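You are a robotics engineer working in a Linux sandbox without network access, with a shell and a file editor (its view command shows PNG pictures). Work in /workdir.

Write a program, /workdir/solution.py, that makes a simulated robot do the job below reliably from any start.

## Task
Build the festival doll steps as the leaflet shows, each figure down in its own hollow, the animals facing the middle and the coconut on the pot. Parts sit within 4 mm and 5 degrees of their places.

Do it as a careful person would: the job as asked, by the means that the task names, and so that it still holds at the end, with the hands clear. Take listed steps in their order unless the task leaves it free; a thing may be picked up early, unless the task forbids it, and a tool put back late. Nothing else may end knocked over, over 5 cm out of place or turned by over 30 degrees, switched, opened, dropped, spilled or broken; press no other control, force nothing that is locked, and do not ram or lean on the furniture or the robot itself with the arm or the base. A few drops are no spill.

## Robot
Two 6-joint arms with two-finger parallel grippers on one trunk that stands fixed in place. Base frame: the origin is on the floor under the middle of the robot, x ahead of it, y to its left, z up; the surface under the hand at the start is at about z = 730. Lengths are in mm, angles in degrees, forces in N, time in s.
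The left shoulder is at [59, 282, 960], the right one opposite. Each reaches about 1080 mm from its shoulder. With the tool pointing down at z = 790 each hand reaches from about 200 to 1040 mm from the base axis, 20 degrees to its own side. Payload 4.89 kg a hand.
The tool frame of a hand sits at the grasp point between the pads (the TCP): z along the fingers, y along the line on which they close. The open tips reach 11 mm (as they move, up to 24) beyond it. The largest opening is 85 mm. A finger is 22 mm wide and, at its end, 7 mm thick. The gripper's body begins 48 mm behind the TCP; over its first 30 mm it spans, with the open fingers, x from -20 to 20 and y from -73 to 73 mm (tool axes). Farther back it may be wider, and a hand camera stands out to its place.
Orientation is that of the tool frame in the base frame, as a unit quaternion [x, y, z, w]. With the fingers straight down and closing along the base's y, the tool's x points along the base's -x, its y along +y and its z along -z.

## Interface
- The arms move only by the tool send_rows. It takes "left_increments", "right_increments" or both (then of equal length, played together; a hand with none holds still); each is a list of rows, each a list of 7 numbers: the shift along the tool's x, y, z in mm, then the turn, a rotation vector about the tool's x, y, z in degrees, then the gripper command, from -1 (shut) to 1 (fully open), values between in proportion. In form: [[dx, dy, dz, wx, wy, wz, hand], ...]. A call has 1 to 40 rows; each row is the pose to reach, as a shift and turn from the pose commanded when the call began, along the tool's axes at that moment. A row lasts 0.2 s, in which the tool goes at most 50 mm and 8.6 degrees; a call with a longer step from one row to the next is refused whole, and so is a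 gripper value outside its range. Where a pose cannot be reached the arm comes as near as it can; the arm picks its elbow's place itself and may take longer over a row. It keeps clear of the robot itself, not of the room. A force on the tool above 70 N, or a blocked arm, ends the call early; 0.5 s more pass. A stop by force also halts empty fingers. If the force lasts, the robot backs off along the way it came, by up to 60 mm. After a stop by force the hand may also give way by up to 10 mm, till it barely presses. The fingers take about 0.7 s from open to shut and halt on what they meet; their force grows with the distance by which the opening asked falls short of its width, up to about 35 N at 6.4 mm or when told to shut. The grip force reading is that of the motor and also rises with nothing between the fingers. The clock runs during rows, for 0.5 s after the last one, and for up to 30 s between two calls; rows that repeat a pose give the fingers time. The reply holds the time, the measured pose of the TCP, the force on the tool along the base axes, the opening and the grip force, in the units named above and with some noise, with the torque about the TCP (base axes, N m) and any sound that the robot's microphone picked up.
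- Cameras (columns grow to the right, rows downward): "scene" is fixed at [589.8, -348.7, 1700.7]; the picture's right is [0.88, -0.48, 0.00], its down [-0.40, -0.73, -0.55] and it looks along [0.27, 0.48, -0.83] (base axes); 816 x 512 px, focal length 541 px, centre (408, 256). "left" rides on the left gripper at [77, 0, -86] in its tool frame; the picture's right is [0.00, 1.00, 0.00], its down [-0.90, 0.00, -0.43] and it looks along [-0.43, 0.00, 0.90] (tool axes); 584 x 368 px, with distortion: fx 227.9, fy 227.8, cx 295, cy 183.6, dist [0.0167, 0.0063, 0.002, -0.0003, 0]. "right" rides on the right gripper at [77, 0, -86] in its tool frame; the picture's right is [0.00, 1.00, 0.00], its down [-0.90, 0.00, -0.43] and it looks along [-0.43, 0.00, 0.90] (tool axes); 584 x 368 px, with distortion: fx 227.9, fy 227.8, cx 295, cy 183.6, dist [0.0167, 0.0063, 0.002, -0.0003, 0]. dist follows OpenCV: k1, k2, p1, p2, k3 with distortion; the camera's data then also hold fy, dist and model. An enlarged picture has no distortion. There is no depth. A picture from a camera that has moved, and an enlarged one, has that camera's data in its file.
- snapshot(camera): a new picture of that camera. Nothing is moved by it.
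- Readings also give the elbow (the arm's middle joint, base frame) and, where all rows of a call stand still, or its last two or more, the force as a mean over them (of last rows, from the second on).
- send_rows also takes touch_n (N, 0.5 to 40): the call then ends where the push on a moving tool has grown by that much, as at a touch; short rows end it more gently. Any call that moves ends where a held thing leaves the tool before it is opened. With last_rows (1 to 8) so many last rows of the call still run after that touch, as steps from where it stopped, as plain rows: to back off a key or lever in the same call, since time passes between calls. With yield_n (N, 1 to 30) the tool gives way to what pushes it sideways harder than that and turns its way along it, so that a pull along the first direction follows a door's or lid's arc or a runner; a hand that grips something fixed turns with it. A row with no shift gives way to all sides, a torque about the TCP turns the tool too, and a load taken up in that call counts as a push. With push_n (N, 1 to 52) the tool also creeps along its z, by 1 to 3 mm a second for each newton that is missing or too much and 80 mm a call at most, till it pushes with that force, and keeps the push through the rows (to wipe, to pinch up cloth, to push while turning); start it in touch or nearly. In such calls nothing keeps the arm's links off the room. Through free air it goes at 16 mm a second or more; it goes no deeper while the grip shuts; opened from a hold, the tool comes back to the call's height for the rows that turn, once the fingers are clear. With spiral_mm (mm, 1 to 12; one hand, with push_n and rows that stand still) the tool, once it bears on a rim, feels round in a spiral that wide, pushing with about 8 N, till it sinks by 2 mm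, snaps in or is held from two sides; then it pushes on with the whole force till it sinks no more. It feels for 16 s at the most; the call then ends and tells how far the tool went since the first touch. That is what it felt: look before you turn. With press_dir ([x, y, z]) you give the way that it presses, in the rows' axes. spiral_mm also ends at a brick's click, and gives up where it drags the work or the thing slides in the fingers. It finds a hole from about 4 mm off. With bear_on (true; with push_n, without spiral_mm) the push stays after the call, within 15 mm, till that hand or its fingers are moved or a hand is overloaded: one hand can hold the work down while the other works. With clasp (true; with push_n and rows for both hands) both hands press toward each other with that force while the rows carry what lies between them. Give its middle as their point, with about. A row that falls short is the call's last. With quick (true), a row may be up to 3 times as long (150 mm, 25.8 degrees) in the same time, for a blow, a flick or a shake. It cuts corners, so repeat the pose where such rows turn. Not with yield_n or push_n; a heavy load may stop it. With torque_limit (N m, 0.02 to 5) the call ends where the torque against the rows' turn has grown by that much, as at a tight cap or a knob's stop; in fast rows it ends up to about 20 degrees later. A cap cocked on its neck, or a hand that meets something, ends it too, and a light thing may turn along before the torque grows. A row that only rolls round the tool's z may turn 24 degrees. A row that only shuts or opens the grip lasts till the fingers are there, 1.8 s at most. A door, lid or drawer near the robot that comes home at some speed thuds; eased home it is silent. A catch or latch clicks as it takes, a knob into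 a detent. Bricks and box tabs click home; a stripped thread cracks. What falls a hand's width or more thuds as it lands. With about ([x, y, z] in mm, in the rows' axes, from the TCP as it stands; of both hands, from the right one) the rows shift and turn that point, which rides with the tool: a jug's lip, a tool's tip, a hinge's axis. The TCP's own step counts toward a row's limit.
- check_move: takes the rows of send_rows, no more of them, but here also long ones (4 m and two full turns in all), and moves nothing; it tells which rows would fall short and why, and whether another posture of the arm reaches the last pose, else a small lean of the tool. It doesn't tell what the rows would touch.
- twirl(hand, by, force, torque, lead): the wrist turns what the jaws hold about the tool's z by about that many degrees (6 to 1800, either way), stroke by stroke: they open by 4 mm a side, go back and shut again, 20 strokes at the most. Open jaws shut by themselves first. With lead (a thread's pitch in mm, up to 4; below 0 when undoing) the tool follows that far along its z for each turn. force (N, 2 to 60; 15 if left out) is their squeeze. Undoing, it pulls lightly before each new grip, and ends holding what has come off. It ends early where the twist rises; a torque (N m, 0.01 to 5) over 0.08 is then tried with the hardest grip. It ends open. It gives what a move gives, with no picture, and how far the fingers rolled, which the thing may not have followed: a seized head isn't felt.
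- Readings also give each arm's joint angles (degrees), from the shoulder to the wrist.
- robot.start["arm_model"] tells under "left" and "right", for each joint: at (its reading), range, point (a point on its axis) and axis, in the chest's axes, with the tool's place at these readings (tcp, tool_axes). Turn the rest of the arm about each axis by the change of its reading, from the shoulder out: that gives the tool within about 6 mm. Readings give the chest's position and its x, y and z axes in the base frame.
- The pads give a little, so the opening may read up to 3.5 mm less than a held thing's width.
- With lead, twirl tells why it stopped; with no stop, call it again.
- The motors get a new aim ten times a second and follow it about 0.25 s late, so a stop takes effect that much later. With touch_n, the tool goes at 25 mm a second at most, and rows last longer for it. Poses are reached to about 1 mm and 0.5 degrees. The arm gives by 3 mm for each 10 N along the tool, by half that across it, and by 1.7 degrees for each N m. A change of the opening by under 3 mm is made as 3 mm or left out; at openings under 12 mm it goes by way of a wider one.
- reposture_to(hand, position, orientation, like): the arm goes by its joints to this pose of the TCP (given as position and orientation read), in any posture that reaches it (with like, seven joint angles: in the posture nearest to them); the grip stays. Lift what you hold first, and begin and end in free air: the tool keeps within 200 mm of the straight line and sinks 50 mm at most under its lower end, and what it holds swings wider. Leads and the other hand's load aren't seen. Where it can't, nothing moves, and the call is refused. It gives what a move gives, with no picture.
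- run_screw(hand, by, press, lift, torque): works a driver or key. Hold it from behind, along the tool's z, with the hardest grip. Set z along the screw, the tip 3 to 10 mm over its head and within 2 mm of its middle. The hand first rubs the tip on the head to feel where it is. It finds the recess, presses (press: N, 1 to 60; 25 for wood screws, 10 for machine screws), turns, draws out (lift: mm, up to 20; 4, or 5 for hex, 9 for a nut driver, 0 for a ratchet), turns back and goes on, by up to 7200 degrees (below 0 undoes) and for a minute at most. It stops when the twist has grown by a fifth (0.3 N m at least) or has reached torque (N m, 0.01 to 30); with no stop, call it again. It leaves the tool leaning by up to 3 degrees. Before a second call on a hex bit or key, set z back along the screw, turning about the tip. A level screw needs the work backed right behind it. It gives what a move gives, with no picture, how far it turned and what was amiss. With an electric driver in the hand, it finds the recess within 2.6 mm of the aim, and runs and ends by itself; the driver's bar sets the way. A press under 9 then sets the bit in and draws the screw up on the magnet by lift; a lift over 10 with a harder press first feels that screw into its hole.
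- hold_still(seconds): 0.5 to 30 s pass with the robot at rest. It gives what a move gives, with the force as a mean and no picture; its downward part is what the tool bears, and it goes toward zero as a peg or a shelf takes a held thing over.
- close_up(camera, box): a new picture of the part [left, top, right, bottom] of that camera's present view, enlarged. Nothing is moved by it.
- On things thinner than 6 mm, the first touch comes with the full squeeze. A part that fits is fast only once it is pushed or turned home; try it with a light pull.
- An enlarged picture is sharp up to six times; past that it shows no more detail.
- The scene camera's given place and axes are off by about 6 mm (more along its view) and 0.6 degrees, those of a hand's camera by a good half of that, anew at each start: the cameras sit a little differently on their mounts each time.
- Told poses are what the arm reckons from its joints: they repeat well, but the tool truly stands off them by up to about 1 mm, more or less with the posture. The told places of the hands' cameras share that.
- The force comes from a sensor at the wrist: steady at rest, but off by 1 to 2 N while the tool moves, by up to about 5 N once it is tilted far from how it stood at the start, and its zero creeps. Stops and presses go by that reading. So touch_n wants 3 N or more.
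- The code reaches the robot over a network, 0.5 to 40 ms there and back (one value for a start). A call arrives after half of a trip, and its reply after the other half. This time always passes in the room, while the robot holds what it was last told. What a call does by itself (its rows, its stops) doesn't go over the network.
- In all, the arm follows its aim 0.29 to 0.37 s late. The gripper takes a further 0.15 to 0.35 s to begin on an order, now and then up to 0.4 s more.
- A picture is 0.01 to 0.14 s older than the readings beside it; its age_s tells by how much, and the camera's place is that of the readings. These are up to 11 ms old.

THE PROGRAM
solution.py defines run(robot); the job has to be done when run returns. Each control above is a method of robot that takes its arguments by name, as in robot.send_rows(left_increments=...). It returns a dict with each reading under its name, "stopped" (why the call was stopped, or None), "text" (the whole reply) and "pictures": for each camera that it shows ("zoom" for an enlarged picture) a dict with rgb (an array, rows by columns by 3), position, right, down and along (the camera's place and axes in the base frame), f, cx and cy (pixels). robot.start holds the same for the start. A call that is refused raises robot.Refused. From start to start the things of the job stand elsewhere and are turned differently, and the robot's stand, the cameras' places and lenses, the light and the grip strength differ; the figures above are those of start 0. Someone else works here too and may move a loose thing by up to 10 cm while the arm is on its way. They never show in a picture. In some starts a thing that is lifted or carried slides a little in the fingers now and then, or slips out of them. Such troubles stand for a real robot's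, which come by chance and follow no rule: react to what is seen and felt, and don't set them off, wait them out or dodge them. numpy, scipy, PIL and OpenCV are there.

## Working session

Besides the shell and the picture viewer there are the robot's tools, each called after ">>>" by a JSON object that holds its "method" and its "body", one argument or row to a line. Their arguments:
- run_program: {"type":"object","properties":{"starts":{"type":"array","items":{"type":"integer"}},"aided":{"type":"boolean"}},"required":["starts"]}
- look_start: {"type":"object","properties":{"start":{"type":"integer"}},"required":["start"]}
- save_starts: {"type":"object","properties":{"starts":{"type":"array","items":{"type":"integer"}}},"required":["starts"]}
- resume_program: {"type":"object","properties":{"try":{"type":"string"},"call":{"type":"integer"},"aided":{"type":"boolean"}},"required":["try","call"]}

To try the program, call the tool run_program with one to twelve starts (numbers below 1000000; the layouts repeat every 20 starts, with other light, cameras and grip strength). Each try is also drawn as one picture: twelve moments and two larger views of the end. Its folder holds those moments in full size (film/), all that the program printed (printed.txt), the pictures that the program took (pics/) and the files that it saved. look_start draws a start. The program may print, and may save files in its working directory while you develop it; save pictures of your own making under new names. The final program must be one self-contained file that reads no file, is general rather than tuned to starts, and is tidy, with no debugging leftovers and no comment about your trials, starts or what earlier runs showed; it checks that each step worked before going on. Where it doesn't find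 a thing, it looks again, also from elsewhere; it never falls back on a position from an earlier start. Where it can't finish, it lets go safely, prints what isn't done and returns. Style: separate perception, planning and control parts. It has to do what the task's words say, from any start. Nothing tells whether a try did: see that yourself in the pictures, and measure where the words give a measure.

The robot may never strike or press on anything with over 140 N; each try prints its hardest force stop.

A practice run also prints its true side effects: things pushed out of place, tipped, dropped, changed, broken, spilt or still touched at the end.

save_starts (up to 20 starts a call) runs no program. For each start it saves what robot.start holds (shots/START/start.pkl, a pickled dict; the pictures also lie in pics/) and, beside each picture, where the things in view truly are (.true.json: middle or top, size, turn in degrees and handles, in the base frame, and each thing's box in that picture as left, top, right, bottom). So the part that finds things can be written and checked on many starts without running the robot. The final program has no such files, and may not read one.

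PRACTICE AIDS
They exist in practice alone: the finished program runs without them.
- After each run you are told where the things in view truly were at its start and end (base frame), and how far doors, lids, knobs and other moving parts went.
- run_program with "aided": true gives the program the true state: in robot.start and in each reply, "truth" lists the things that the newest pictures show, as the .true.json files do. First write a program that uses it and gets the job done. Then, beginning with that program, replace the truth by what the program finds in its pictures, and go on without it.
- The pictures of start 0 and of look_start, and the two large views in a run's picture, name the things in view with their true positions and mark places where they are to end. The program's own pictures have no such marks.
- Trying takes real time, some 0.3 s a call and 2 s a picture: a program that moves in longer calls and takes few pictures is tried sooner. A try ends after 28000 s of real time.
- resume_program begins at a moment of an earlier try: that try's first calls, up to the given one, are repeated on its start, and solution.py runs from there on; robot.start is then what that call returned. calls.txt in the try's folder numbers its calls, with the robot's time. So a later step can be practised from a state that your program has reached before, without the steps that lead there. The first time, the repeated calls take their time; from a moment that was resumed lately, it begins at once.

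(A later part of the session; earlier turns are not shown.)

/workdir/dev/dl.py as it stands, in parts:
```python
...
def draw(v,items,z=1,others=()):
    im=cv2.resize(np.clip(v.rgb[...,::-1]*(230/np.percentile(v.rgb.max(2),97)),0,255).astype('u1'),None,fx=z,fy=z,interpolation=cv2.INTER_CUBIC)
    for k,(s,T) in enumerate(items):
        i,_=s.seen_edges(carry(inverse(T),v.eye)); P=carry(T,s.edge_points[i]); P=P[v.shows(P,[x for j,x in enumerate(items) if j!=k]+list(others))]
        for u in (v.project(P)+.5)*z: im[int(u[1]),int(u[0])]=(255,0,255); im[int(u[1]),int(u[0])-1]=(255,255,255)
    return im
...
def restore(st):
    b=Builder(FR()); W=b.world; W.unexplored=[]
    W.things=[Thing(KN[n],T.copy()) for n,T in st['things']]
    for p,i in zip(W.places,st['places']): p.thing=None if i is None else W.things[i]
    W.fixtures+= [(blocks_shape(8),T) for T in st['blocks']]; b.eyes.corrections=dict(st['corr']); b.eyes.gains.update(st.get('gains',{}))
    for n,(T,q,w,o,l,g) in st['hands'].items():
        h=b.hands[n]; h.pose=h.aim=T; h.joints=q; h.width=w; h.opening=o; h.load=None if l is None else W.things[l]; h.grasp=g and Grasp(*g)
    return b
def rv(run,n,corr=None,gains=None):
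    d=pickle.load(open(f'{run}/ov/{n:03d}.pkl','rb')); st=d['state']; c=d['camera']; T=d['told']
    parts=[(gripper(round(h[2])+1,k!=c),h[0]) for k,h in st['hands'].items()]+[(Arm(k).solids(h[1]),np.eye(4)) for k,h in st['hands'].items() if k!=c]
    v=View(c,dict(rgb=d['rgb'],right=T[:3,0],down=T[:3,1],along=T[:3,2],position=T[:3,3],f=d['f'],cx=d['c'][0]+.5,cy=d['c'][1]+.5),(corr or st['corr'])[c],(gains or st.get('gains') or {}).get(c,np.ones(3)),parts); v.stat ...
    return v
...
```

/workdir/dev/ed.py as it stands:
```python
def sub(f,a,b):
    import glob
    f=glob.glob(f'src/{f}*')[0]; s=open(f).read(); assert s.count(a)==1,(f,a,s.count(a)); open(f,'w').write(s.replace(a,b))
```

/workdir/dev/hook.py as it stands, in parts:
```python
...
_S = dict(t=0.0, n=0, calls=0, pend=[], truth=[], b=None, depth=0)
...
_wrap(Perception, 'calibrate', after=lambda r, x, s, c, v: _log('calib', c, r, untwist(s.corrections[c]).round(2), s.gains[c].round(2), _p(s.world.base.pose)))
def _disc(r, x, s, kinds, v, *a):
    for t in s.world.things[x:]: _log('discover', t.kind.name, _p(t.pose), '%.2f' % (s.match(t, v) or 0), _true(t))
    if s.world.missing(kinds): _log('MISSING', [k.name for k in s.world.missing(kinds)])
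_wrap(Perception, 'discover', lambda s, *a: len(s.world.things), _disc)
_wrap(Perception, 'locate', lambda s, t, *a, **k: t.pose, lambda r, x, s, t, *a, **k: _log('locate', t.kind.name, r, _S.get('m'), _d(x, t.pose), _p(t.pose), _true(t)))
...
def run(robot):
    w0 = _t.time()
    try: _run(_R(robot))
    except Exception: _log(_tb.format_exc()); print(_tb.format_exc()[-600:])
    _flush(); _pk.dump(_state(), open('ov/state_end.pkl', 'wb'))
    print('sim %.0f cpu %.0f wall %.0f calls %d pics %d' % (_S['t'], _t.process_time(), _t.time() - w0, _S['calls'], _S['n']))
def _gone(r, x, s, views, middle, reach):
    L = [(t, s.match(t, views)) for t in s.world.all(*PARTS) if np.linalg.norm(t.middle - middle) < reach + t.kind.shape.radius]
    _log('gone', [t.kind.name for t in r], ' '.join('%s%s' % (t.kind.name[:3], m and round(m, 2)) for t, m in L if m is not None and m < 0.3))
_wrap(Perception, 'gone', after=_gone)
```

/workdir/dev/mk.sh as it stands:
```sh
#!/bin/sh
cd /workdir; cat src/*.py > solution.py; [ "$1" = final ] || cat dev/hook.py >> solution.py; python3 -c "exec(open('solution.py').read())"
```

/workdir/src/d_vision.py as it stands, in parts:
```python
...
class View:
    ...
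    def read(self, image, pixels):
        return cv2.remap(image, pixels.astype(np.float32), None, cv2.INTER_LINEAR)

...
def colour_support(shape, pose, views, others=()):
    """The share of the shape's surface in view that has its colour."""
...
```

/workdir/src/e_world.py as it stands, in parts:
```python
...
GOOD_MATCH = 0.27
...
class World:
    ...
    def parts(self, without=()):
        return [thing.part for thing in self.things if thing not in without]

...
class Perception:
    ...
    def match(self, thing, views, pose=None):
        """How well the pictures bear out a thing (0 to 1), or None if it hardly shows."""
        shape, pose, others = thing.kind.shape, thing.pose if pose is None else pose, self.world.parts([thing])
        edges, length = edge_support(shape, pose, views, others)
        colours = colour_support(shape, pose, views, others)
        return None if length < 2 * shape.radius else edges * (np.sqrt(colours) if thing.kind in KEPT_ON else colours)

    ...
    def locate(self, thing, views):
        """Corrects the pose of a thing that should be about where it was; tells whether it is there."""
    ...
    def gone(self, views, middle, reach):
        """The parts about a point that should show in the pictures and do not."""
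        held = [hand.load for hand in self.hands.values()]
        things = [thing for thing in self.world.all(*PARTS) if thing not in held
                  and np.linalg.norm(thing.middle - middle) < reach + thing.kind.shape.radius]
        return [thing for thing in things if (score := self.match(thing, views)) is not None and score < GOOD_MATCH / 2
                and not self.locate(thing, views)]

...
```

View /workdir/view/a.png

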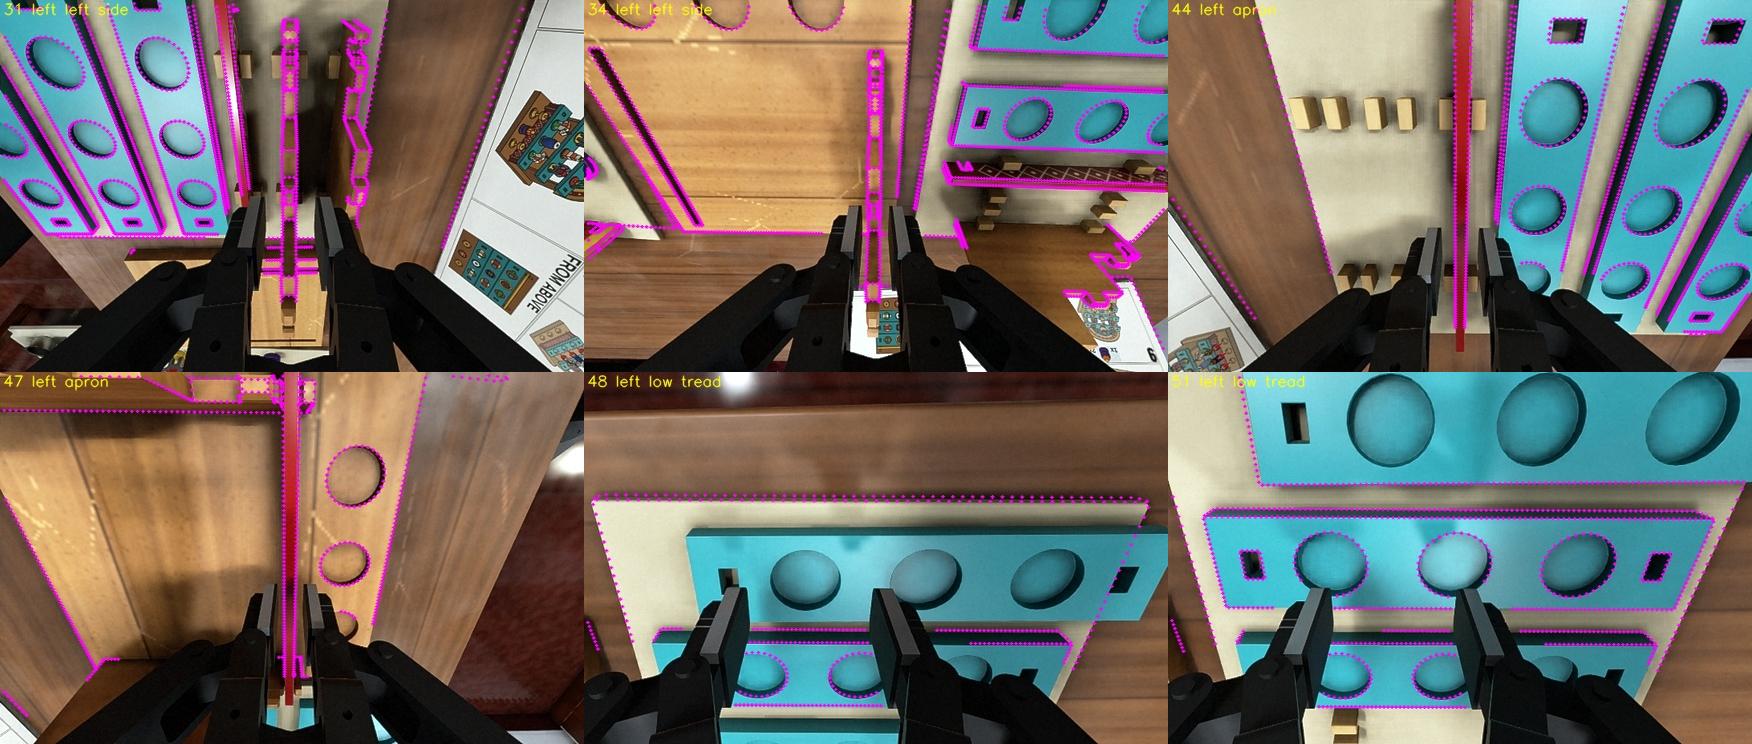

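```bash
cd /workdir; cat > /tmp/e4.py <<'E'
exec(open('dev/ed.py').read())
sub('e','''        return [thing for thing in things if (score := self.match(thing, views)) is not None and score < GOOD_MATCH / 2
                and not self.locate(thing, views)]''','''        return [thing for thing in things if colour_support(*thing.part, views, self.world.parts([thing])) < 0.4
                and self.match(thing, views) is not None and not self.locate(thing, views)]''')
E
python3 /tmp/e4.py
python3 - <<'E'
s=open('dev/hook.py').read()
s=s.replace("L = [(t, s.match(t, views)) for t","L = [(t, s.match(t, views) and colour_support(*t.part, views, s.world.parts([t]))) for t").replace("m is not None and m < 0.3","m is not None and m < 0.55")
s=s.replace("calls %d pics %d' % (_S['t'], _t.process_time(), _t.time() - w0, _S['calls'], _S['n']))","calls %d pics %d MB %d' % (_S['t'], _t.process_time(), _t.time() - w0, _S['calls'], _S['n'], __import__('resource').getrusage(0).ru_maxrss // 1000))")
open('dev/hook.py','w').write(s)
E
dev/mk.sh
```

```text
(no output)
```

>>> {"method": "run_program", "body": {
  "starts": [0,2,5,13,17],
  "aided": true
}}

```text
start 0: the program ran to its end; ended at 394 s after 178 calls; force stops 0; side effects: none; picture: runs/014_start0/film.png
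truly, at the start (base frame, mm): grooved stand base middle [839.0, 234.0, 739.0], turned -87.0 degrees; stepped side middle [911.0, 527.0, 805.0], turned -88.0 degrees; stepped side middle [950.0, 529.0, 805.0], turned -88.0 degrees; patterned apron middle [872.0, 526.0, 752.0], turned -88.0 degrees; painted arch middle [986.0, -69.0, 795.0], turned -82.0 degrees; stand tread middle [674.0, 517.0, 743.0], turned -88.0 degrees; stand tread middle [748.0, 521.0, 743.0], turned -88.0 degrees; stand tread middle [822.0, 524.0, 743.0], turned -88.0 degrees; toy parrot middle [894.0, -81.0, 764.0], turned 8.0 degrees; toy pot middle [731.0, -164.0, 756.0], turned -82.0 degrees; toy parrot middle [789.0, 26.0, 764.0], turned 8.0 degrees; toy elephant middle [822.0, -212.0, 761.0], turned -172.0 degrees; toy tower middle [888.0, -21.0, 767.0], turned -82.0 degrees; toy elephant middle [705.0, 14.0, 761.0], turned -172.0 degrees; toy cow middle [809.0, -93.0, 765.0], turned 8.0 degrees; toy drum middle [715.0, -45.0, 761.0], turned -82.0 degrees
truly, at the end (base frame, mm): grooved stand base middle [804.0, 232.0, 739.0], turned -87.0 degrees; stepped side middle [823.0, 330.0, 802.0], turned 3.0 degrees; stepped side middle [833.0, 135.0, 802.0], turned 3.0 degrees; patterned apron middle [751.0, 228.0, 763.0], turned -87.0 degrees; painted arch middle [902.0, 236.0, 889.0], turned -87.0 degrees; stand tread middle [765.0, 229.0, 783.0], turned -87.0 degrees; stand tread middle [869.0, 235.0, 863.0], turned -87.0 degrees; stand tread middle [817.0, 232.0, 823.0], turned -87.0 degrees; toy parrot middle [894.0, -81.0, 764.0], turned 8.0 degrees; toy pot middle [870.0, 235.0, 881.0], turned -59.0 degrees; toy parrot middle [789.0, 26.0, 764.0], turned 8.0 degrees; toy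 elephant middle [822.0, -212.0, 761.0], turned -172.0 degrees; toy tower middle [888.0, -21.0, 767.0], turned -82.0 degrees; toy elephant middle [705.0, 14.0, 761.0], turned -172.0 degrees; toy cow middle [809.0, -93.0, 765.0], turned 8.0 degrees; toy drum middle [715.0, -45.0, 761.0], turned -82.0 degrees
left parrot: the tower is not where it was
ution.py", line 1837, in fill
    self.advance(place)
    ~~~~~~~~~~~~^^^^^^^
  File "solution.py", line 1817, in advance
    return self.find_strays()
           ~~~~~~~~~~~~~~~~^^
  File "solution.py", line 1914, in g
    try: r = f(*a, **k)
             ~^^^^^^^^^
  File "solution.py", line 1725, in find_strays
    self.eyes.discover(PARTS, views, area, fallen=True)
    ~~~~~~~~~~~~~~~~~~^^^^^^^^^^^^^^^^^^^^^^^^^^^^^^^^^
  File "solution.py", line 1912, in g
    x = before(*a, **k) if before else None
        ~~~~~~^^^^^^^^^
TypeError: <lambda>() got an unexpected keyword argument 'fallen'

sim 394 cpu 134 wall 1409 calls 178 pics 77 MB 476

start 2: the program ran to its end; ended at 379 s after 167 calls; force stops 0; side effects: none; picture: runs/014_start2/film.png
truly, at the start (base frame, mm): grooved stand base middle [855.0, 229.0, 739.0], turned -80.0 degrees; stepped side middle [906.0, 537.0, 805.0], turned -90.0 degrees; stepped side middle [945.0, 537.0, 805.0], turned -90.0 degrees; patterned apron middle [867.0, 537.0, 752.0], turned -90.0 degrees; painted arch middle [972.0, -101.0, 795.0], turned -91.0 degrees; stand tread middle [669.0, 536.0, 743.0], turned -90.0 degrees; stand tread middle [743.0, 536.0, 743.0], turned -90.0 degrees; stand tread middle [817.0, 536.0, 743.0], turned -90.0 degrees; toy parrot middle [880.0, -99.0, 764.0], turned -1.0 degrees; toy pot middle [706.0, -156.0,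 756.0], turned -91.0 degrees; toy parrot middle [793.0, 22.0, 764.0], turned -1.0 degrees; toy elephant middle [788.0, -218.0, 761.0], turned 179.0 degrees; toy tower middle [883.0, -39.0, 767.0], turned -91.0 degrees; toy elephant middle [708.0, 24.0, 761.0], turned 179.0 degrees; toy cow middle [794.0, -98.0, 765.0], turned -1.0 degrees; toy drum middle [708.0, -36.0, 761.0], turned -91.0 degrees
truly, at the end (base frame, mm): grooved stand base middle [856.0, 229.0, 739.0], turned -80.0 degrees; stepped side middle [863.0, 330.0, 802.0], turned 10.0 degrees; stepped side middle [897.0, 137.0, 802.0], turned 10.0 degrees; patterned apron middle [804.0, 220.0, 763.0], turned -80.0 degrees; painted arch middle [953.0, 246.0, 889.0], turned -80.0 degrees; stand tread middle [818.0, 223.0, 783.0], turned -80.0 degrees; stand tread middle [921.0, 241.0, 863.0], turned -80.0 degrees; stand tread middle [870.0, 232.0, 823.0], turned -80.0 degrees; toy parrot middle [880.0, -99.0, 764.0], turned -1.0 degrees; toy pot middle [920.0, 242.0, 881.0], turned -99.0 degrees; toy parrot middle [793.0, 22.0, 764.0], turned -1.0 degrees; toy elephant middle [788.0, -218.0, 761.0], turned 179.0 degrees; toy tower middle [969.0, -81.0, 767.0], turned -94.0 degrees; toy elephant middle [708.0, 24.0, 761.0], turned 179.0 degrees; toy cow middle [794.0, -98.0, 765.0], turned -1.0 degrees; toy drum middle [709.0, -36.0, 761.0], turned -91.0 degrees
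left parrot: the tower is not where it was
ution.py", line 1837, in fill
    self.advance(place)
    ~~~~~~~~~~~~^^^^^^^
  File "solution.py", line 1817, in advance
    return self.find_strays()
           ~~~~~~~~~~~~~~~~^^
  File "solution.py", line 1914, in g
    try: r = f(*a, **k)
             ~^^^^^^^^^
  File "solution.py", line 1725, in find_strays
    self.eyes.discover(PARTS, views, area, fallen=True)
    ~~~~~~~~~~~~~~~~~~^^^^^^^^^^^^^^^^^^^^^^^^^^^^^^^^^
  File "solution.py", line 1912, in g
    x = before(*a, **k) if before else None
        ~~~~~~^^^^^^^^^
TypeError: <lambda>() got an unexpected keyword argument 'fallen'

sim 379 cpu 129 wall 1366 calls 167 pics 73 MB 464

start 5: the program ran to its end; ended at 126 s after 49 calls; force stops 0; side effects: none; picture: runs/014_start5/film.png
truly, at the start (base frame, mm): grooved stand base middle [794.0, 228.0, 739.0], turned -88.0 degrees; stepped side middle [909.0, 540.0, 805.0], turned -94.0 degrees; stepped side middle [947.0, 537.0, 805.0], turned -94.0 degrees; patterned apron middle [870.0, 543.0, 752.0], turned -94.0 degrees; painted arch middle [950.0, -71.0, 795.0], turned -87.0 degrees; stand tread middle [672.0, 557.0, 743.0], turned -94.0 degrees; stand tread middle [746.0, 552.0, 743.0], turned -94.0 degrees; stand tread middle [820.0, 546.0, 743.0], turned -94.0 degrees; toy parrot middle [858.0, -76.0, 764.0], turned 3.0 degrees; toy pot middle [688.0, -144.0, 756.0], turned -87.0 degrees; toy parrot middle [762.0, 40.0, 764.0], turned 3.0 degrees; toy elephant middle [774.0, -200.0, 761.0], turned -177.0 degrees; toy tower middle [857.0, -16.0, 767.0], turned -87.0 degrees; toy elephant middle [677.0, 35.0, 761.0], turned -177.0 degrees; toy cow middle [772.0, -80.0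, 765.0], turned 3.0 degrees; toy drum middle [682.0, -25.0, 761.0], turned -87.0 degrees
truly, at the end (base frame, mm): grooved stand base middle [794.0, 228.0, 739.0], turned -88.0 degrees; stepped side middle [904.0, 484.0, 805.0], turned -92.0 degrees; stepped side middle [947.0, 537.0, 805.0], turned -94.0 degrees; patterned apron middle [870.0, 543.0, 752.0], turned -94.0 degrees; painted arch middle [950.0, -71.0, 795.0], turned -87.0 degrees; stand tread middle [672.0, 557.0, 743.0], turned -94.0 degrees; stand tread middle [746.0, 552.0, 743.0], turned -94.0 degrees; stand tread middle [820.0, 546.0, 743.0], turned -94.0 degrees; toy parrot middle [858.0, -76.0, 764.0], turned 3.0 degrees; toy pot middle [688.0, -144.0, 756.0], turned -87.0 degrees; toy parrot middle [762.0, 40.0, 764.0], turned 3.0 degrees; toy elephant middle [774.0, -200.0, 761.0], turned -177.0 degrees; toy tower middle [857.0, -16.0, 767.0], turned -87.0 degrees; toy elephant middle [677.0, 35.0, 761.0], turned -177.0 degrees; toy cow middle [772.0, -80.0, 765.0], turned 3.0 degrees; toy drum middle [682.0, -25.0, 761.0], turned -87.0 degrees
left side: the side slipped out of the fingers
ution.py", line 1837, in fill
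    self.advance(place)
    ~~~~~~~~~~~~^^^^^^^
  File "solution.py", line 1817, in advance
    return self.find_strays()
           ~~~~~~~~~~~~~~~~^^
  File "solution.py", line 1914, in g
    try: r = f(*a, **k)
             ~^^^^^^^^^
  File "solution.py", line 1725, in find_strays
    self.eyes.discover(PARTS, views, area, fallen=True)
    ~~~~~~~~~~~~~~~~~~^^^^^^^^^^^^^^^^^^^^^^^^^^^^^^^^^
  File "solution.py", line 1912, in g
    x = before(*a, **k) if before else None
        ~~~~~~^^^^^^^^^
TypeError: <lambda>() got an unexpected keyword argument 'fallen'

sim 126 cpu 79 wall 476 calls 49 pics 26 MB 454

start 13: the program ran to its end; ended at 751 s after 319 calls; force stops 0; side effects: none; picture: runs/014_start13/film.png
truly, at the start (base frame, mm): grooved stand base middle [833.0, 224.0, 739.0], turned -94.0 degrees; stepped side middle [901.0, 520.0, 805.0], turned -89.0 degrees; stepped side middle [940.0, 521.0, 805.0], turned -89.0 degrees; patterned apron middle [862.0, 519.0, 752.0], turned -89.0 degrees; painted arch middle [968.0, -77.0, 795.0], turned -87.0 degrees; stand tread middle [664.0, 514.0, 743.0], turned -89.0 degrees; stand tread middle [738.0, 516.0, 743.0], turned -89.0 degrees; stand tread middle [812.0, 517.0, 743.0], turned -89.0 degrees; toy parrot middle [876.0, -82.0, 764.0], turned 3.0 degrees; toy pot middle [707.0, -152.0, 756.0], turned -87.0 degrees; toy parrot middle [779.0, 33.0, 764.0], turned 3.0 degrees; toy elephant middle [793.0, -207.0, 761.0], turned -177.0 degrees; toy tower middle [875.0, -22.0, 767.0], turned -87.0 degrees; toy elephant middle [695.0, 28.0, 761.0], turned -177.0 degrees; toy cow middle [790.0, -87.0, 765.0], turned 3.0 degrees; toy drum middle [700.0, -32.0, 761.0], turned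 -87.0 degrees
truly, at the end (base frame, mm): grooved stand base middle [809.0, 226.0, 739.0], turned -94.0 degrees; stepped side middle [841.0, 322.0, 802.0], turned -4.0 degrees; stepped side middle [826.0, 127.0, 802.0], turned -4.0 degrees; patterned apron middle [757.0, 230.0, 763.0], turned -94.0 degrees; painted arch middle [908.0, 219.0, 889.0], turned -94.0 degrees; stand tread middle [771.0, 229.0, 783.0], turned -94.0 degrees; stand tread middle [823.0, 225.0, 823.0], turned -94.0 degrees; stand tread middle [875.0, 221.0, 863.0], turned -94.0 degrees; toy parrot middle [870.0, 160.0, 889.0], turned 85.0 degrees; toy pot middle [875.0, 222.0, 881.0], turned -74.0 degrees; toy parrot middle [880.0, 283.0, 889.0], turned -96.0 degrees; toy elephant middle [818.0, 167.0, 846.0], turned 83.0 degrees; toy tower middle [823.0, 225.0, 852.0], turned -94.0 degrees; toy elephant middle [828.0, 283.0, 846.0], turned -93.0 degrees; toy cow middle [766.0, 171.0, 810.0], turned 86.0 degrees; toy drum middle [771.0, 229.0, 806.0], turned -92.0 degrees
The doll steps are built.
sim 751 cpu 227 wall 3077 calls 319 pics 118 MB 460

start 17: the program ran to its end; ended at 317 s after 140 calls; force stops 0; side effects: none; picture: runs/014_start17/film.png
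truly, at the start (base frame, mm): grooved stand base middle [840.0, 220.0, 739.0], turned -90.0 degrees; stepped side middle [918.0, 498.0, 805.0], turned -92.0 degrees; stepped side middle [957.0, 497.0, 805.0], turned -92.0 degrees; patterned apron middle [879.0, 500.0, 752.0], turned -92.0 degrees; painted arch middle [952.0, -96.0, 795.0], turned -95.0 degrees; stand tread middle [681.0, 505.0, 743.0], turned -92.0 degrees; stand tread middle [755.0, 503.0, 743.0], turned -92.0 degrees; stand tread middle [829.0, 501.0, 743.0], turned -92.0 degrees; toy parrot middle [860.0, -88.0, 764.0], turned -5.0 degrees; toy pot middle [682.0, -132.0, 756.0], turned -95.0 degrees; toy parrot middle [781.0, 40.0, 764.0], turned -5.0 degrees; toy elephant middle [760.0, -199.0, 761.0], turned 175.0 degrees; toy tower middle [868.0, -28.0, 767.0], turned -95.0 degrees; toy elephant middle [697.0, 47.0, 761.0], turned 175.0 degrees; toy cow middle [775.0, -80.0, 765.0], turned -5.0 degrees; toy drum middle [693.0, -12.0, 761.0], turned -95.0 degrees
truly, at the end (base frame, mm): grooved stand base middle [840.0, 220.0, 739.0], turned -90.0 degrees; stepped side middle [865.0, 318.0, 802.0], turned 0.0 degrees; stepped side middle [864.0, 122.0, 802.0], turned 0.0 degrees; patterned apron middle [787.0, 219.0, 763.0], turned -90.0 degrees; painted arch middle [939.0, 220.0, 889.0], turned -90.0 degrees; stand tread middle [802.0, 220.0, 783.0], turned -90.0 degrees; stand tread middle [854.0, 220.0, 823.0], turned -90.0 degrees; stand tread middle [843.0, 329.0, 834.0], turned -116.0 degrees; toy parrot middle [860.0, -88.0, 764.0], turned -5.0 degrees; toy pot middle [682.0, -132.0, 756.0], turned -95.0 degrees; toy parrot middle [781.0, 40.0, 764.0], turned -5.0 degrees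; toy tower middle [868.0, -28.0, 767.0], turned -95.0 degrees; toy elephant middle [697.0, 47.0, 761.0], turned 175.0 degrees; toy cow middle [775.0, -80.0, 765.0], turned -5.0 degrees; toy drum middle [693.0, -12.0, 761.0], turned -95.0 degrees; toy cow middle [859.0, -148.0, 765.0], turned -5.0 degrees
top tread: the tread slipped out of the fingers
ution.py", line 1837, in fill
    self.advance(place)
    ~~~~~~~~~~~~^^^^^^^
  File "solution.py", line 1817, in advance
    return self.find_strays()
           ~~~~~~~~~~~~~~~~^^
  File "solution.py", line 1914, in g
    try: r = f(*a, **k)
             ~^^^^^^^^^
  File "solution.py", line 1725, in find_strays
    self.eyes.discover(PARTS, views, area, fallen=True)
    ~~~~~~~~~~~~~~~~~~^^^^^^^^^^^^^^^^^^^^^^^^^^^^^^^^^
  File "solution.py", line 1912, in g
    x = before(*a, **k) if before else None
        ~~~~~~^^^^^^^^^
TypeError: <lambda>() got an unexpected keyword argument 'fallen'

sim 317 cpu 108 wall 1131 calls 140 pics 58 MB 466
```

```bash
cd /workdir; sed -i "s/lambda s, \*a: len(s.world.things), _disc/lambda s, *a, **k: len(s.world.things), _disc/; s/def _disc(r, x, s, kinds, v, \*a):/def _disc(r, x, s, kinds, v, *a, **k):/" dev/hook.py; sed -n '/FILL pot/,$p' runs/014_start13/log.txt | grep -v -E " look |travel" | cut -c1-175 | head -130; ls runs/014_start13/film
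```

```text
 333.9 c148 ==== FILL pot cpu118
 333.9 c148  reach left pot (707 -152 774 t0 a132) w 40
 346.1 c151   locate pot True 0.77 [0.7 0.2 -0.6 -0.2 -0.4 3.4] (707.1 -151.8 738.0 y2.2 l0.2) true[-0.  -0.2 -0.5]y-87.0
 346.1 c152   gone [] coc0.42
 349.1 c153   slide left True {'touch_n': 6} err [-0.5 -0.2 -0.1 0.0 0.2 -0.0] F [0.3, 0.1, 0.6] w56.1
 351.1 c154   close True w39.3/40.0 [0.7, 0.1, 0.2]
 352.3 c155  slide left True  err [-0.5 0.1 -0.0 0.0 0.2 -0.0] F [-0.2, 0.0, -0.7] w39.3
 352.3 c155  put
 357.3 c157   measure [1, 1] 0.49 0.74 held [0.2 -0.6 0.2 0.0 -0.5 -0.1] seat [0.2 0.1 -0.3 -0.0 0.1 0.0] off [-8.7 0.4 18.8 0.0 -0.6 -0.3]
 362.1 c158   slide left False {'touch_n': 4} err [-0.2 -0.2 3.4 0.1 -0.2 -0.3] F [0.8, -0.5, 1.2] w39.3
 365.7 c160   slide left True {'rest': 1} err [-0.3 -0.1 0.4 0.1 -0.2 -0.3] F [0.1, 0.1, 0.0] w44.7
 365.7 c161   seated pot True 0.58 seat [-0.0 0.2 0.1 0.0 0.1 0.0] off [-0.1 0.2 0.6 0.2 -0.3 1.5] true[-0.3 -0.5 -1. ]y-74.0
 365.7 c161 ==== FILL left parrot cpu125
 365.7 c161  reach left parrot (794 33 790 t16 a-177) w 21.4
 373.3 c163   locate parrot True 0.61 [-1.0 0.7 -0.6 -0.1 -0.0 0.5] (781.9 33.3 737.8 y5.6 l0.7) true[-0.9  0.1  0.2]y3.0
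 373.3 c164   gone [] tow0.47 cow0.44
 376.9 c165   slide left True {'touch_n': 6} err [0.4 0.3 0.1 0.1 0.0 -0.1] F [1.4, -0.4, 0.8] w38.0
 378.4 c166   close True w21.6/21.4 [1.5, -0.4, 1.2]
 379.6 c167  slide left True  err [0.5 -0.2 0.0 0.1 0.0 -0.1] F [1.1, 0.0, -0.5] w21.6
 379.6 c167  put
 387.1 c169   measure [1, 1] 0.58 0.69 held [-0.2 -0.5 0.5 -0.4 0.1 2.5] seat [0.4 -0.1 0.5 -0.4 0.2 -0.2] off [-9.9 0.4 17.8 0.1 -0.1 3.1]
 391.9 c170   slide left False {'touch_n': 4} err [-0.1 -0.1 3.0 0.1 -0.0 -0.1] F [1.3, 0.4, 0.3] w21.6
 395.1 c172   slide left True {'rest': 1} err [-0.7 0.2 0.1 0.1 -0.0 -0.1] F [0.1, 0.2, -1.3] w27.3
 395.1 c173   seated left parrot True 0.59 seat [-0.3 -0.0 -0.6 0.2 0.0 0.1] off [-0.5 -0.5 0.7 -0.0 0.0 -1.0] true[ 0.2  0.1 -0.3]y-96.0
 395.1 c173 ==== FILL right parrot cpu132
 395.1 c173  reach left parrot (873 -85 796 t20 a6) w 13.8
 401.0 c175   locate parrot True 0.68 [-0.5 1.4 -0.6 -0.3 -0.0 0.3] (878.4 -82.1 738.6 y4.4 l0.4) true[-0.3  0.4 -0.6]y3.0
 401.0 c176   gone [] tow0.47
 404.0 c177   slide left True {'touch_n': 6} err [-0.0 0.6 0.3 -0.1 0.2 -0.0] F [-0.7, 0.4, 0.4] w30.0
 405.2 c178   close True w14.1/13.8 [-0.4, 0.6, 0.8]
 406.5 c179  slide left True  err [0.1 0.3 0.4 -0.1 0.2 -0.0] F [0.3, 0.7, -0.8] w14.1
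 406.5 c179  put
 412.1 c181   measure [1, 1] 0.64 0.68 held [0.5 0.2 -0.8 0.7 -1.5 -0.5] seat [0.1 0.2 -1.3 0.2 -0.3 0.1] off [-8.7 0.5 18.9 0.3 -1.0 -0.8]
 416.9 c182   slide left False {'touch_n': 4} err [0.1 0.1 4.0 -0.0 -0.2 0.2] F [1.4, 0.2, 0.6] w14.1
 419.9 c184   slide left True {'rest': 1} err [-0.4 0.3 0.4 -0.1 -0.1 0.1] F [1.2, 0.4, -0.8] w19.1
 419.9 c185   seated right parrot True 0.61 seat [0.1 0.1 0.1 0.0 -0.0 0.0] off [-0.1 -0.6 1.6 -0.0 0.1 0.1] true[-1.  -0.  -0.7]y85.0
 419.9 c185 ==== FILL coconut cpu136
 419.9 c185  reach left coconut (710 -212 775 t0 a43) w 28.6
 426.0 c187   locate coconut True 0.59 [1.6 0.6 -1.8 0.0 -0.0 0.3] (711.2 -211.5 737.4 y5.4 l0.1) 
 426.0 c188   gone [] 
 429.3 c189   slide left True {'touch_n': 6} err [0.3 0.2 -0.5 -0.0 0.2 -0.1] F [0.7, -0.6, 0.3] w44.1
 431.2 c190   close True w26.9/28.6 [0.8, -0.5, 0.7]
 432.5 c191  slide left True  err [-0.1 0.4 -0.0 -0.1 0.2 -0.1] F [0.2, 0.4, -0.6] w26.9
 432.5 c191  put
 437.6 c193   measure [1, 1] 0.35 0.44 held [-4.3 0.4 4.6 0.4 1.6 -0.1] seat [0.0 -0.3 0.8 -0.0 0.2 0.0] off [-12.8 1.1 23.2 0.3 1.2 -0.0]
 441.4 c194   slide left False {'touch_n': 4} err [0.1 -0.3 13.1 0.1 0.2 0.1] F [0.8, -0.1, 1.2] w26.0
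 443.1 c195   slide left True {'rest': 2} err [0.1 -0.4 -0.8 0.1 0.2 0.1] F [0.8, -0.2, 0.1] w26.0
 443.1 c196   measure [1, 1] 0.35 0.46 held [1.6 -0.3 -0.9 -0.4 -0.3 0.0] seat [0.1 0.2 0.1 -0.0 0.0 -0.0] off [-7.5 -0.2 17.3 -0.3 -0.1 0.2]
 446.8 c197   slide left False {'touch_n': 4} err [0.3 0.2 11.9 0.2 -0.2 0.2] F [0.3, 0.4, 1.6] w26.0
 448.6 c198   slide left True {'rest': 2} err [0.1 0.3 -0.2 0.2 -0.2 0.2] F [0.4, 0.0, -1.0] w26.0
 448.6 c199   measure [1, 1] 0.37 0.44 held [-2.9 0.3 2.6 0.4 0.1 -0.7] seat [-0.1 -0.0 0.0 -0.0 0.0 0.0] off [-11.6 1.3 21.3 0.5 -0.2 -0.5]
 452.0 c200   slide left False {'touch_n': 4} err [0.3 -0.6 14.7 -0.0 0.1 -0.1] F [0.4, 0.0, 0.7] w26.0
 453.7 c201   slide left True {'rest': 2} err [0.3 0.0 -0.6 -0.0 0.1 -0.1] F [0.7, 0.2, -1.0] w26.0
 453.7 c202   measure [1, 1] 0.56 0.46 held [7.0 -0.6 -6.8 -0.6 -0.3 0.1] seat [0.1 -0.1 0.0 0.0 -0.0 0.0] off [-1.8 0.3 11.7 -0.6 -0.2 0.0]
 457.5 c203   slide left True {'touch_n': 4} err [0.2 0.4 0.1 -0.1 0.1 0.0] F [0.7, 0.2, 1.0] w26.0
 460.9 c205   slide left True {'rest': 1} err [0.0 -0.1 -0.2 -0.1 0.1 0.0] F [0.3, 0.6, -0.7] w31.5
 460.9 c206   seated coconut True 0.57 seat [0.1 0.2 -0.1 -0.0 -0.2 0.0] off [-0.3 0.2 -2.4 -0.1 0.5 -0.2] 
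 460.9 c206 ==== FILL tower cpu145
 460.9 c206  reach left tower (873 -24 785 t11 a5) w 21
 466.2 c208   locate tower True 0.62 [-1.0 1.1 -0.5 -0.3 -0.1 0.1] (875.2 -22.2 738.5 y3.4 l0.6) true[ 0.1  0.3 -1. ]y-87.0
 466.2 c209   gone [] 
 469.9 c210   slide left True {'touch_n': 6} err [-0.1 0.7 0.1 0.2 0.1 -0.3] F [0.3, 0.6, 0.4] w36.8
 471.4 c211   close True w20.4/21.0 [0.4, 0.7, 0.5]
 472.7 c212  slide left True  err [-0.3 0.0 -0.6 0.2 0.1 -0.3] F [-0.1, 0.3, -0.9] w20.4
 472.7 c212  put
 479.0 c214   measure [1, 1] 0.52 0.75 held [-1.7 0.7 -0.7 0.2 2.4 -0.4] seat [-0.5 0.2 0.3 -0.1 -0.0 -0.1] off [-9.7 1.7 17.1 0.3 2.4 -0.2]
 483.1 c215   slide left False {'touch_n': 4} err [0.4 -0.2 4.8 -0.1 -0.1 -0.2] F [-0.3, 0.3, 1.6] w20.4
 486.9 c217   slide left True {'rest': 1} err [-0.2 0.1 -0.2 -0.1 -0.1 -0.2] F [0.1, 0.6, -0.9] w26.5
 486.9 c218   seated tower True 0.58 seat [0.2 -0.3 0.2 0.0 -0.0 -0.0] off [-0.3 0.0 1.6 -0.3 -0.7 0.2] true[ 0.4  0.  -2.4]y-94.0
 486.9 c218 ==== FILL left elephant cpu152
 486.9 c218  reach left elephant (696 29 783 t0 a-89) w 42.7
 493.5 c220   locate elephant True 0.46 [-1.0 -0.8 0.6 0.3 -0.1 -3.4] (696.8 27.7 738.8 y-178.7 l0.1) true[-0.2  0.3 -1. ]y-177.0
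 493.5 c221   gone [] 
 496.7 c222   slide left True {'touch_n': 6} err [-0.1 -0.0 -0.5 -0.2 -0.0 0.3] F [0.2, 0.2, 0.7] w58.4
 498.7 c223   close True w43.7/42.7 [0.0, 0.4, 0.4]
 499.9 c224  slide left True  err [-0.2 0.4 -0.5 -0.2 -0.0 -0.0] F [-0.1, -0.1, -1.2] w43.7
 499.9 c224  put
 505.4 c226   measure [1, 1] 0.5 0.76 held [-2.4 1.0 2.3 1.7 2.3 -1.2] seat [-0.3 -0.1 0.3 0.1 0.2 0.1] off [-11.0 1.7 19.6 1.7 2.1 -1.2]
 510.1 c227   slide left False {'touch_n': 4} err [0.5 0.2 3.5 -0.1 0.1 0.0] F [-0.5, -0.3, 0.6] w42.8
 513.8 c229   slide left True {'rest': 1} err [0.3 0.5 -0.3 -0.1 0.1 0.0] F [-0.2, -0.1, 0.1] w48.7
 513.8 c230   seated left elephant True 0.39 seat [0.2 -0.1 -0.4 -0.1 -0.1 -0.0] off [0.7 0.0 0.6 0.1 0.5 -0.7] true[-0.3  0.1 -0.9]y-93.0
 513.8 c230 ==== FILL right elephant cpu157
 513.8 c230  reach right elephant (793 -213 783 t20 a90) w 42.7
 519.0 c232   locate elephant True 0.58 [0.3 0.7 0.7 -0.2 0.1 3.0] (795.0 -207.5 739.2 y-175.7 l0.4) true[-0.2  0.6 -1.3]y-177.0
 519.0 c233   gone [] cow0.43 cow0.48
 522.2 c234   slide right True {'touch_n': 6} err [-0.6 0.1 0.2 0.1 -0.0 0.1] F [1.7, 0.1, -0.2] w59.2
 524.4 c235   close True w43.3/42.7 [1.4, 0.0, 0.4]
 525.6 c236  slide right True  err [-0.2 0.2 -0.3 -0.1 -0.0 0.1] F [1.7, -0.2, -0.4] w43.3
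 525.6 c236  put
 535.8 c239   measure [1, 1] 0.48 0.57 held [-0.5 -0.2 0.7 -0.4 0.6 3.1] seat [-0.7 0.1 1.2 0.1 0.2 -0.6] off [-9.7 0.4 17.6 -0.8 0.4 4.1]
 540.9 c240   slide right False {'touch_n': 4} err [-0.5 -0.3 3.1 0.0 -0.2 0.2] F [0.4, -0.5, 0.2] w43.3
 544.1 c242   slide right True {'rest': 1} err [-0.5 0.5 -0.5 0.1 0.3 0.1] F [0.6, -0.7, -1.5] w48.7
 544.1 c243   seated right elephant True 0.43 seat [0.1 -0.0 0.1 -0.0 -0.0 -0.0] off [-0.2 -0.3 -0.1 0.0 0.1 -0.4] true[-0.4  1.  -1.9]y83.0
 544.1 c243 ==== FILL drum cpu163
 544.1 c243  reach left drum (701 -32 779 t0 a173) w 32
 557.5 c246   locate drum True 0.73 [-0.1 0.0 -0.7 0.0 -0.2 2.2] (700.5 -32.0 738.1 y0.4 l0.0) true[-0.5 -0.  -0.2]y-87.0
 557.5 c247   gone [] 
 560.7 c248   slide left True {'touch_n': 6} err [-0.6 -0.4 0.6 -0.3 -0.1 -0.1] F [0.1, 0.2, 1.3] w48.7
 562.6 c249   close True w31.9/32.0 [0.1, 0.1, 1.4]
 563.9 c250  slide left True  err [-0.7 -0.1 0.4 -0.3 -0.1 -0.1] F [0.5, -0.2, -0.1] w31.9
 563.9 c250  put
 568.1 c252   measure [1, 1] 0.65 0.67 held [-0.5 -0.6 1.0 -0.0 -0.2 0.4] seat [0.2 -0.2 -2.0 0.0 0.2 0.6] off [-10.5 -0.7 21.8 -0.1 -0.1 -0.1]
 572.7 c253   slide left False {'touch_n': 4} err [-0.9 -0.2 3.7 -0.1 -0.1 -0.1] F [0.4, 1.0, 1.1] w31.9
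 575.7 c255   slide left True {'rest': 1} err [-0.7 -0.5 -0.4 -0.1 -0.1 -0.1] F [-0.2, 0.7, 0.0] w37.6
 575.7 c256   seated drum True 0.64 seat [0.0 0.1 -0.2 -0.0 -0.0 0.0] off [-0.6 -0.2 0.9 0.1 -0.1 0.7] true[ 0.4  0.5 -1.2]y-92.0
 575.7 c256 ==== FILL left cow cpu170
 575.7 c256  reach left cow (788 -88 784 t10 a6) w 44
 583.2 c258   locate cow True 0.44 [-0.2 0.7 -0.3 -0.1 0.1 1.7] (788.6 -87.1 738.5 y4.7 l0.4) true[-0.4  0.2 -0.5]y3.0
 583.2 c259   gone [] 
 586.4 c260   slide left True {'touch_n': 6} err [-0.2 0.6 -0.0 0.1 -0.2 -0.2] F [-0.1, 0.9, 0.7] w60.5
 588.6 c261   close True w44.7/44.0 [-0.3, 0.8, 0.4]
 589.9 c262  slide left True  err [-0.2 -0.1 -0.0 0.1 -0.2 -0.2] F [-0.8, 0.5, -0.9] w44.3
 589.9 c262  put
 594.8 c264   measure [1, 1] 0.38 0.62 held [0.6 -0.5 -0.8 -0.3 -0.8 -0.0] seat [-0.3 0.0 0.1 -0.0 -0.3 0.0] off [-7.9 -0.1 17.1 -0.4 -0.6 -0.3]
 599.5 c265   slide left False {'touch_n': 4} err [0.1 -0.0 2.9 0.1 -0.1 0.1] F [0.4, 0.2, 0.7] w44.3
 602.7 c267   slide left True {'rest': 1} err [-0.1 -0.0 0.0 0.1 -0.1 0.1] F [0.2, 0.1, -0.4] w50.0
 602.7 c268   seated left cow True 0.52 seat [0.3 0.0 0.1 0.1 0.1 0.1] off [0.2 -0.1 -0.3 -0.2 -0.5 0.0] true[-0.6  0.2 -0.4]y86.0
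 602.7 c268 ==== FILL right cow cpu175
 602.7 c268  reach left cow (860 -145 788 t41 a3) w 15
 608.8 c270   locate cow True 0.52 [1.9 1.6 -1.2 -0.2 0.1 0.2] (883.9 -142.0 737.6 y3.4 l0.7) 
 608.8 c271   gone [] 
 612.0 c272   slide left True {'touch_n': 6} err [0.2 0.1 -0.3 0.2 0.1 -0.1] F [-2.4, 1.4, 0.3] w31.3
 613.5 c273   close True w15.1/15.0 [-2.2, 1.4, 0.3]
 614.8 c274  slide left True  err [0.0 0.1 -0.3 0.1 0.1 -0.2] F [-1.4, 0.7, -0.9] w15.1
 614.8 c274  put
 635.0 c276   measure [1, 1] 0.54 0.44 held [0.7 1.8 0.4 0.5 -0.5 0.4] seat [0.2 0.7 0.1 -0.1 -0.2 -0.2] off [-9.1 1.7 17.9 0.7 -0.2 0.5]
 640.1 c277   slide left False {'touch_n': 4} err [0.3 -0.2 2.9 -0.1 -0.1 0.0] F [-1.8, -0.6, 3.2] w15.1
 643.2 c279   slide left True {'rest': 1} err [-0.0 -0.1 -0.3 -0.1 -0.1 0.0] F [-2.3, -0.3, 2.2] w19.9
 643.2 c280   seated right cow True 0.6 seat [-0.2 -0.6 0.3 0.0 0.0 -0.0] off [0.3 0.4 -0.3 -0.0 0.3 -0.2] 
 643.2 c280 ==== FILL basket cpu193
00_0s.png
01_34s.png
02_77s.png
03_128s.png
04_165s.png
05_207s.png
06_266s.png
07_334s.png
08_417s.png
09_494s.png
10_615s.png
11_751s.png
```

View /workdir/runs/014_start13/film.png

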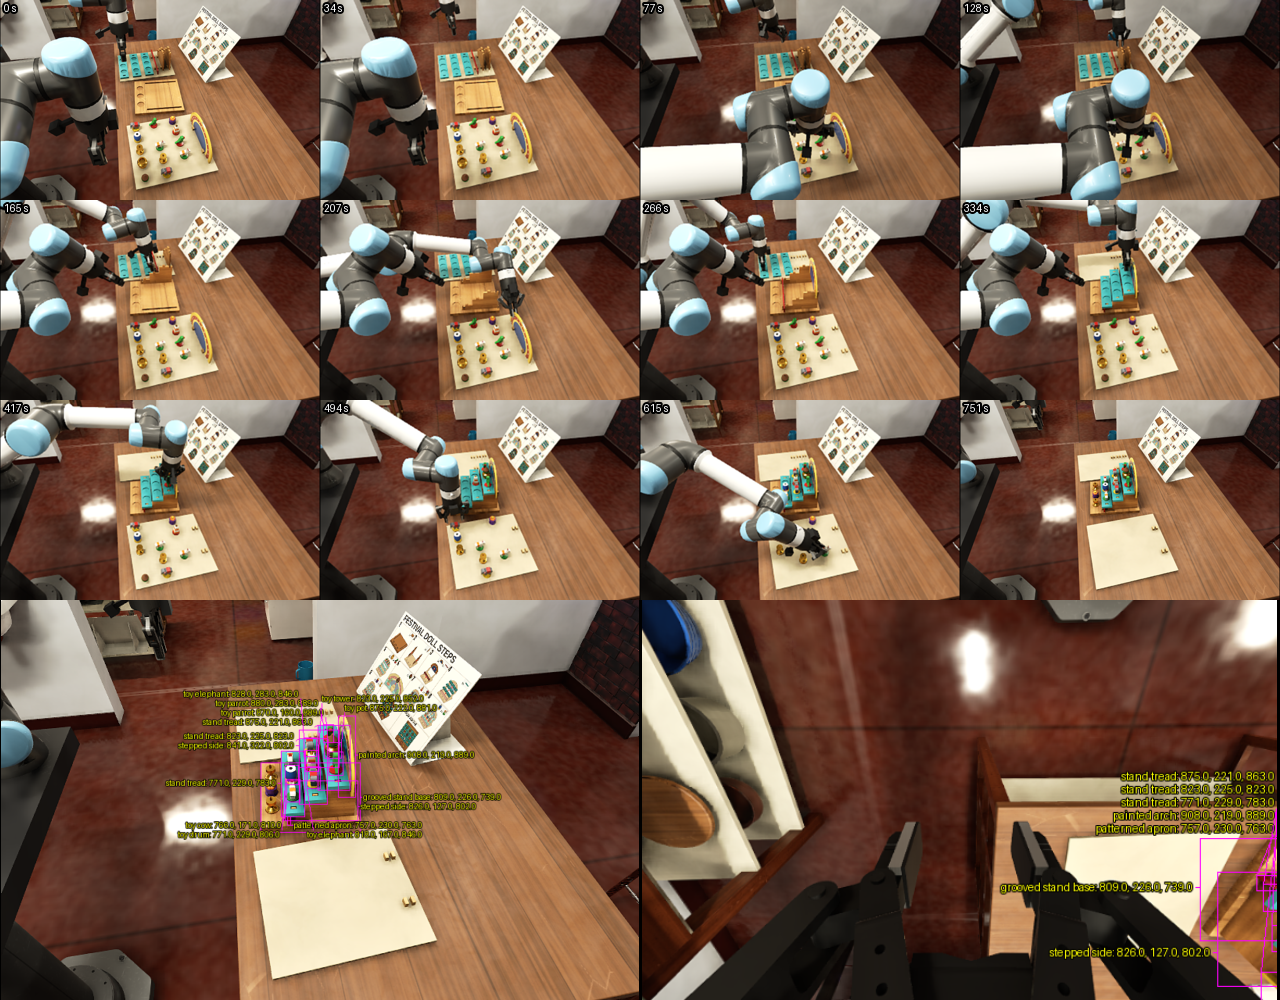

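```bash
cd /workdir; for s in 5 17 0 2; do echo == $s; grep -v -E "^ *(File|\^|~|x =|try|self|return|r =|Type|Trace)" runs/014_start$s/log.txt | grep -E "^ *[0-9]" | tail -16 | cut -c1-200; done; grep -n " look " runs/014_start13/log.txt | sed -n 68,82p | awk '{print $2,$3,$5}' | tr '\n' ';'
```

```text
== 5
 111.4 c40    locate side True 0.61 [-0.8 -0.2 1.3 -0.1 0.0 -0.1] (908.7 539.8 738.7 y-93.8 l0.1) true[ 0.3  0.1 -0.5]y-94.0
 111.4 c41    look 24 left f233
 111.4 c41    gone [] 
 114.6 c42    slide left True {'touch_n': 6} err [-0.0 0.4 -0.2 0.0 0.0 0.3] F [0.1, -0.1, -0.2] w24.0
 116.0 c43    close True w7.9/8.0 [-0.2, 0.1, 0.0]
 117.2 c44   slide left True  err [-0.1 0.2 0.2 0.0 0.0 0.3] F [0.2, -0.1, -1.1] w7.9
 117.2 c44   put
 119.3 c45    STOPPED stopped in row 5 (left hand): the held thing left the tool; the commanded pose is now the measured one
 119.3 c45    TROUBLE put the side slipped out of the fingers
 119.3 c45   find_strays
 122.7 c46    travel left 2 (820 468 1022 t5 a2) e64 err1.5
 122.7 c47    look 25 left f426
 125.6 c48    travel left 2 (825 376 1005 t15 a53) e69 err1.0
 125.6 c49    look 26 left f338
 125.6 c49    gone [] 
 125.6 c49  Traceback (most recent call last):
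== 17
 300.6 c131   locate tread True 0.76 [-0.4 0.1 0.5 0.0 0.2 -0.0] (828.9 501.1 738.4 y-2.0 l0.1) true[ 0.  -0.1 -0.9]y-92.0
 300.6 c132   look 56 left f233
 300.6 c132   gone [] 
 303.6 c133   slide left True {'touch_n': 6} err [-0.1 -0.1 -0.4 -0.2 -0.2 -0.0] F [0.0, -0.3, 0.2] w48.1
 305.7 c134   close True w31.5/31.6 [-0.1, -0.2, 0.1]
 307.0 c135  slide left True  err [-0.5 -0.0 0.0 -0.1 -0.2 -0.0] F [-0.1, -0.3, -1.0] w31.5
 307.0 c135  put
 311.4 c136   STOPPED stopped in row 13 (left hand): the held thing left the tool; the commanded pose is now the measured one
 311.4 c136   TROUBLE put the tread slipped out of the fingers
 311.4 c136  find_strays
 313.6 c137   travel left 2 (814 264 1031 t5 a-11) e60 err0.8
 313.6 c138   look 57 left f390
 316.9 c139   travel left 2 (794 171 1013 t15 a39) e65 err0.7
 316.9 c140   look 58 left f339
 316.9 c140   gone [] 
 316.9 c140 Traceback (most recent call last):
== 0
 378.7 c167   gone ['tower'] cow0.55 tow0.37 ele0.54
 378.7 c167   TROUBLE reach_for the tower is not where it was
 378.7 c167  find_strays
 385.7 c168   travel left 3 (480 520 1030 t0 a45) e115 err0.5
 390.0 c169   travel right 2 (852 -39 954 t5 a25) e34 err0.4
 390.0 c170   look 70 right f432
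 390.0 c171   look 71 right f397
 390.0 c172   look 72 right f474
 390.0 c173   look 73 right f542
 393.9 c174   travel right 2 (872 -94 942 t15 a75) e44 err0.8
 393.9 c175   look 74 right f437
 393.9 c176   look 75 right f579
 393.9 c177   look 76 right f419
 393.9 c178   look 77 right f636
 393.9 c178   gone [] 
 393.9 c178 Traceback (most recent call last):
== 2
 364.9 c156   gone ['tower'] tow0.13
 364.9 c156   TROUBLE reach_for the tower is not where it was
 364.9 c156  find_strays
 371.3 c157   travel left 2 (481 520 1030 t0 a90) e115 err1.0
 375.4 c158   travel right 2 (845 -57 953 t5 a27) e40 err0.8
 375.4 c159   look 66 right f433
 375.4 c160   look 67 right f407
 375.4 c161   look 68 right f490
 375.4 c162   look 69 right f554
 379.3 c163   travel right 2 (864 -113 943 t15 a75) e49 err0.6
 379.3 c164   look 70 right f438
 379.3 c165   look 71 right f571
 379.3 c166   look 72 right f422
 379.3 c167   look 73 right f634
 379.3 c167   gone [] 
 379.3 c167 Traceback (most recent call last):
373.3 c163 68;373.3 c164 69;387.1 c169 70;395.1 c173 71;401.0 c175 72;401.0 c176 73;412.1 c181 74;419.9 c185 75;426.0 c187 76;426.0 c188 77;437.6 c193 78;443.1 c196 79;448.6 c199 80;453.7 c202 81;460.9 c206 82;
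```

```bash
cd /workdir; cat > dev/t25.py <<'E'
exec(open('dev/dl.py').read())
ims=[]
for r,ns in (('runs/014_start5',(25,26)),('runs/014_start17',(57,58)),('runs/014_start2',(65,72)),('runs/014_start0',(69,))):
    for n in ns:
        v=rv(r,n); b=restore(v.state); ims.append(draw(v,b.world.parts()))
for n in (76,78,79,81,82): ims.append(cv2.imread(f'runs/014_start13/ov/{n:03d}.jpg'))
cv2.imwrite('view/a.png',np.vstack([np.hstack(ims[k:k+3]) for k in range(0,12,3)]))
E
python3 dev/t25.py
```

```text
(no output)
```

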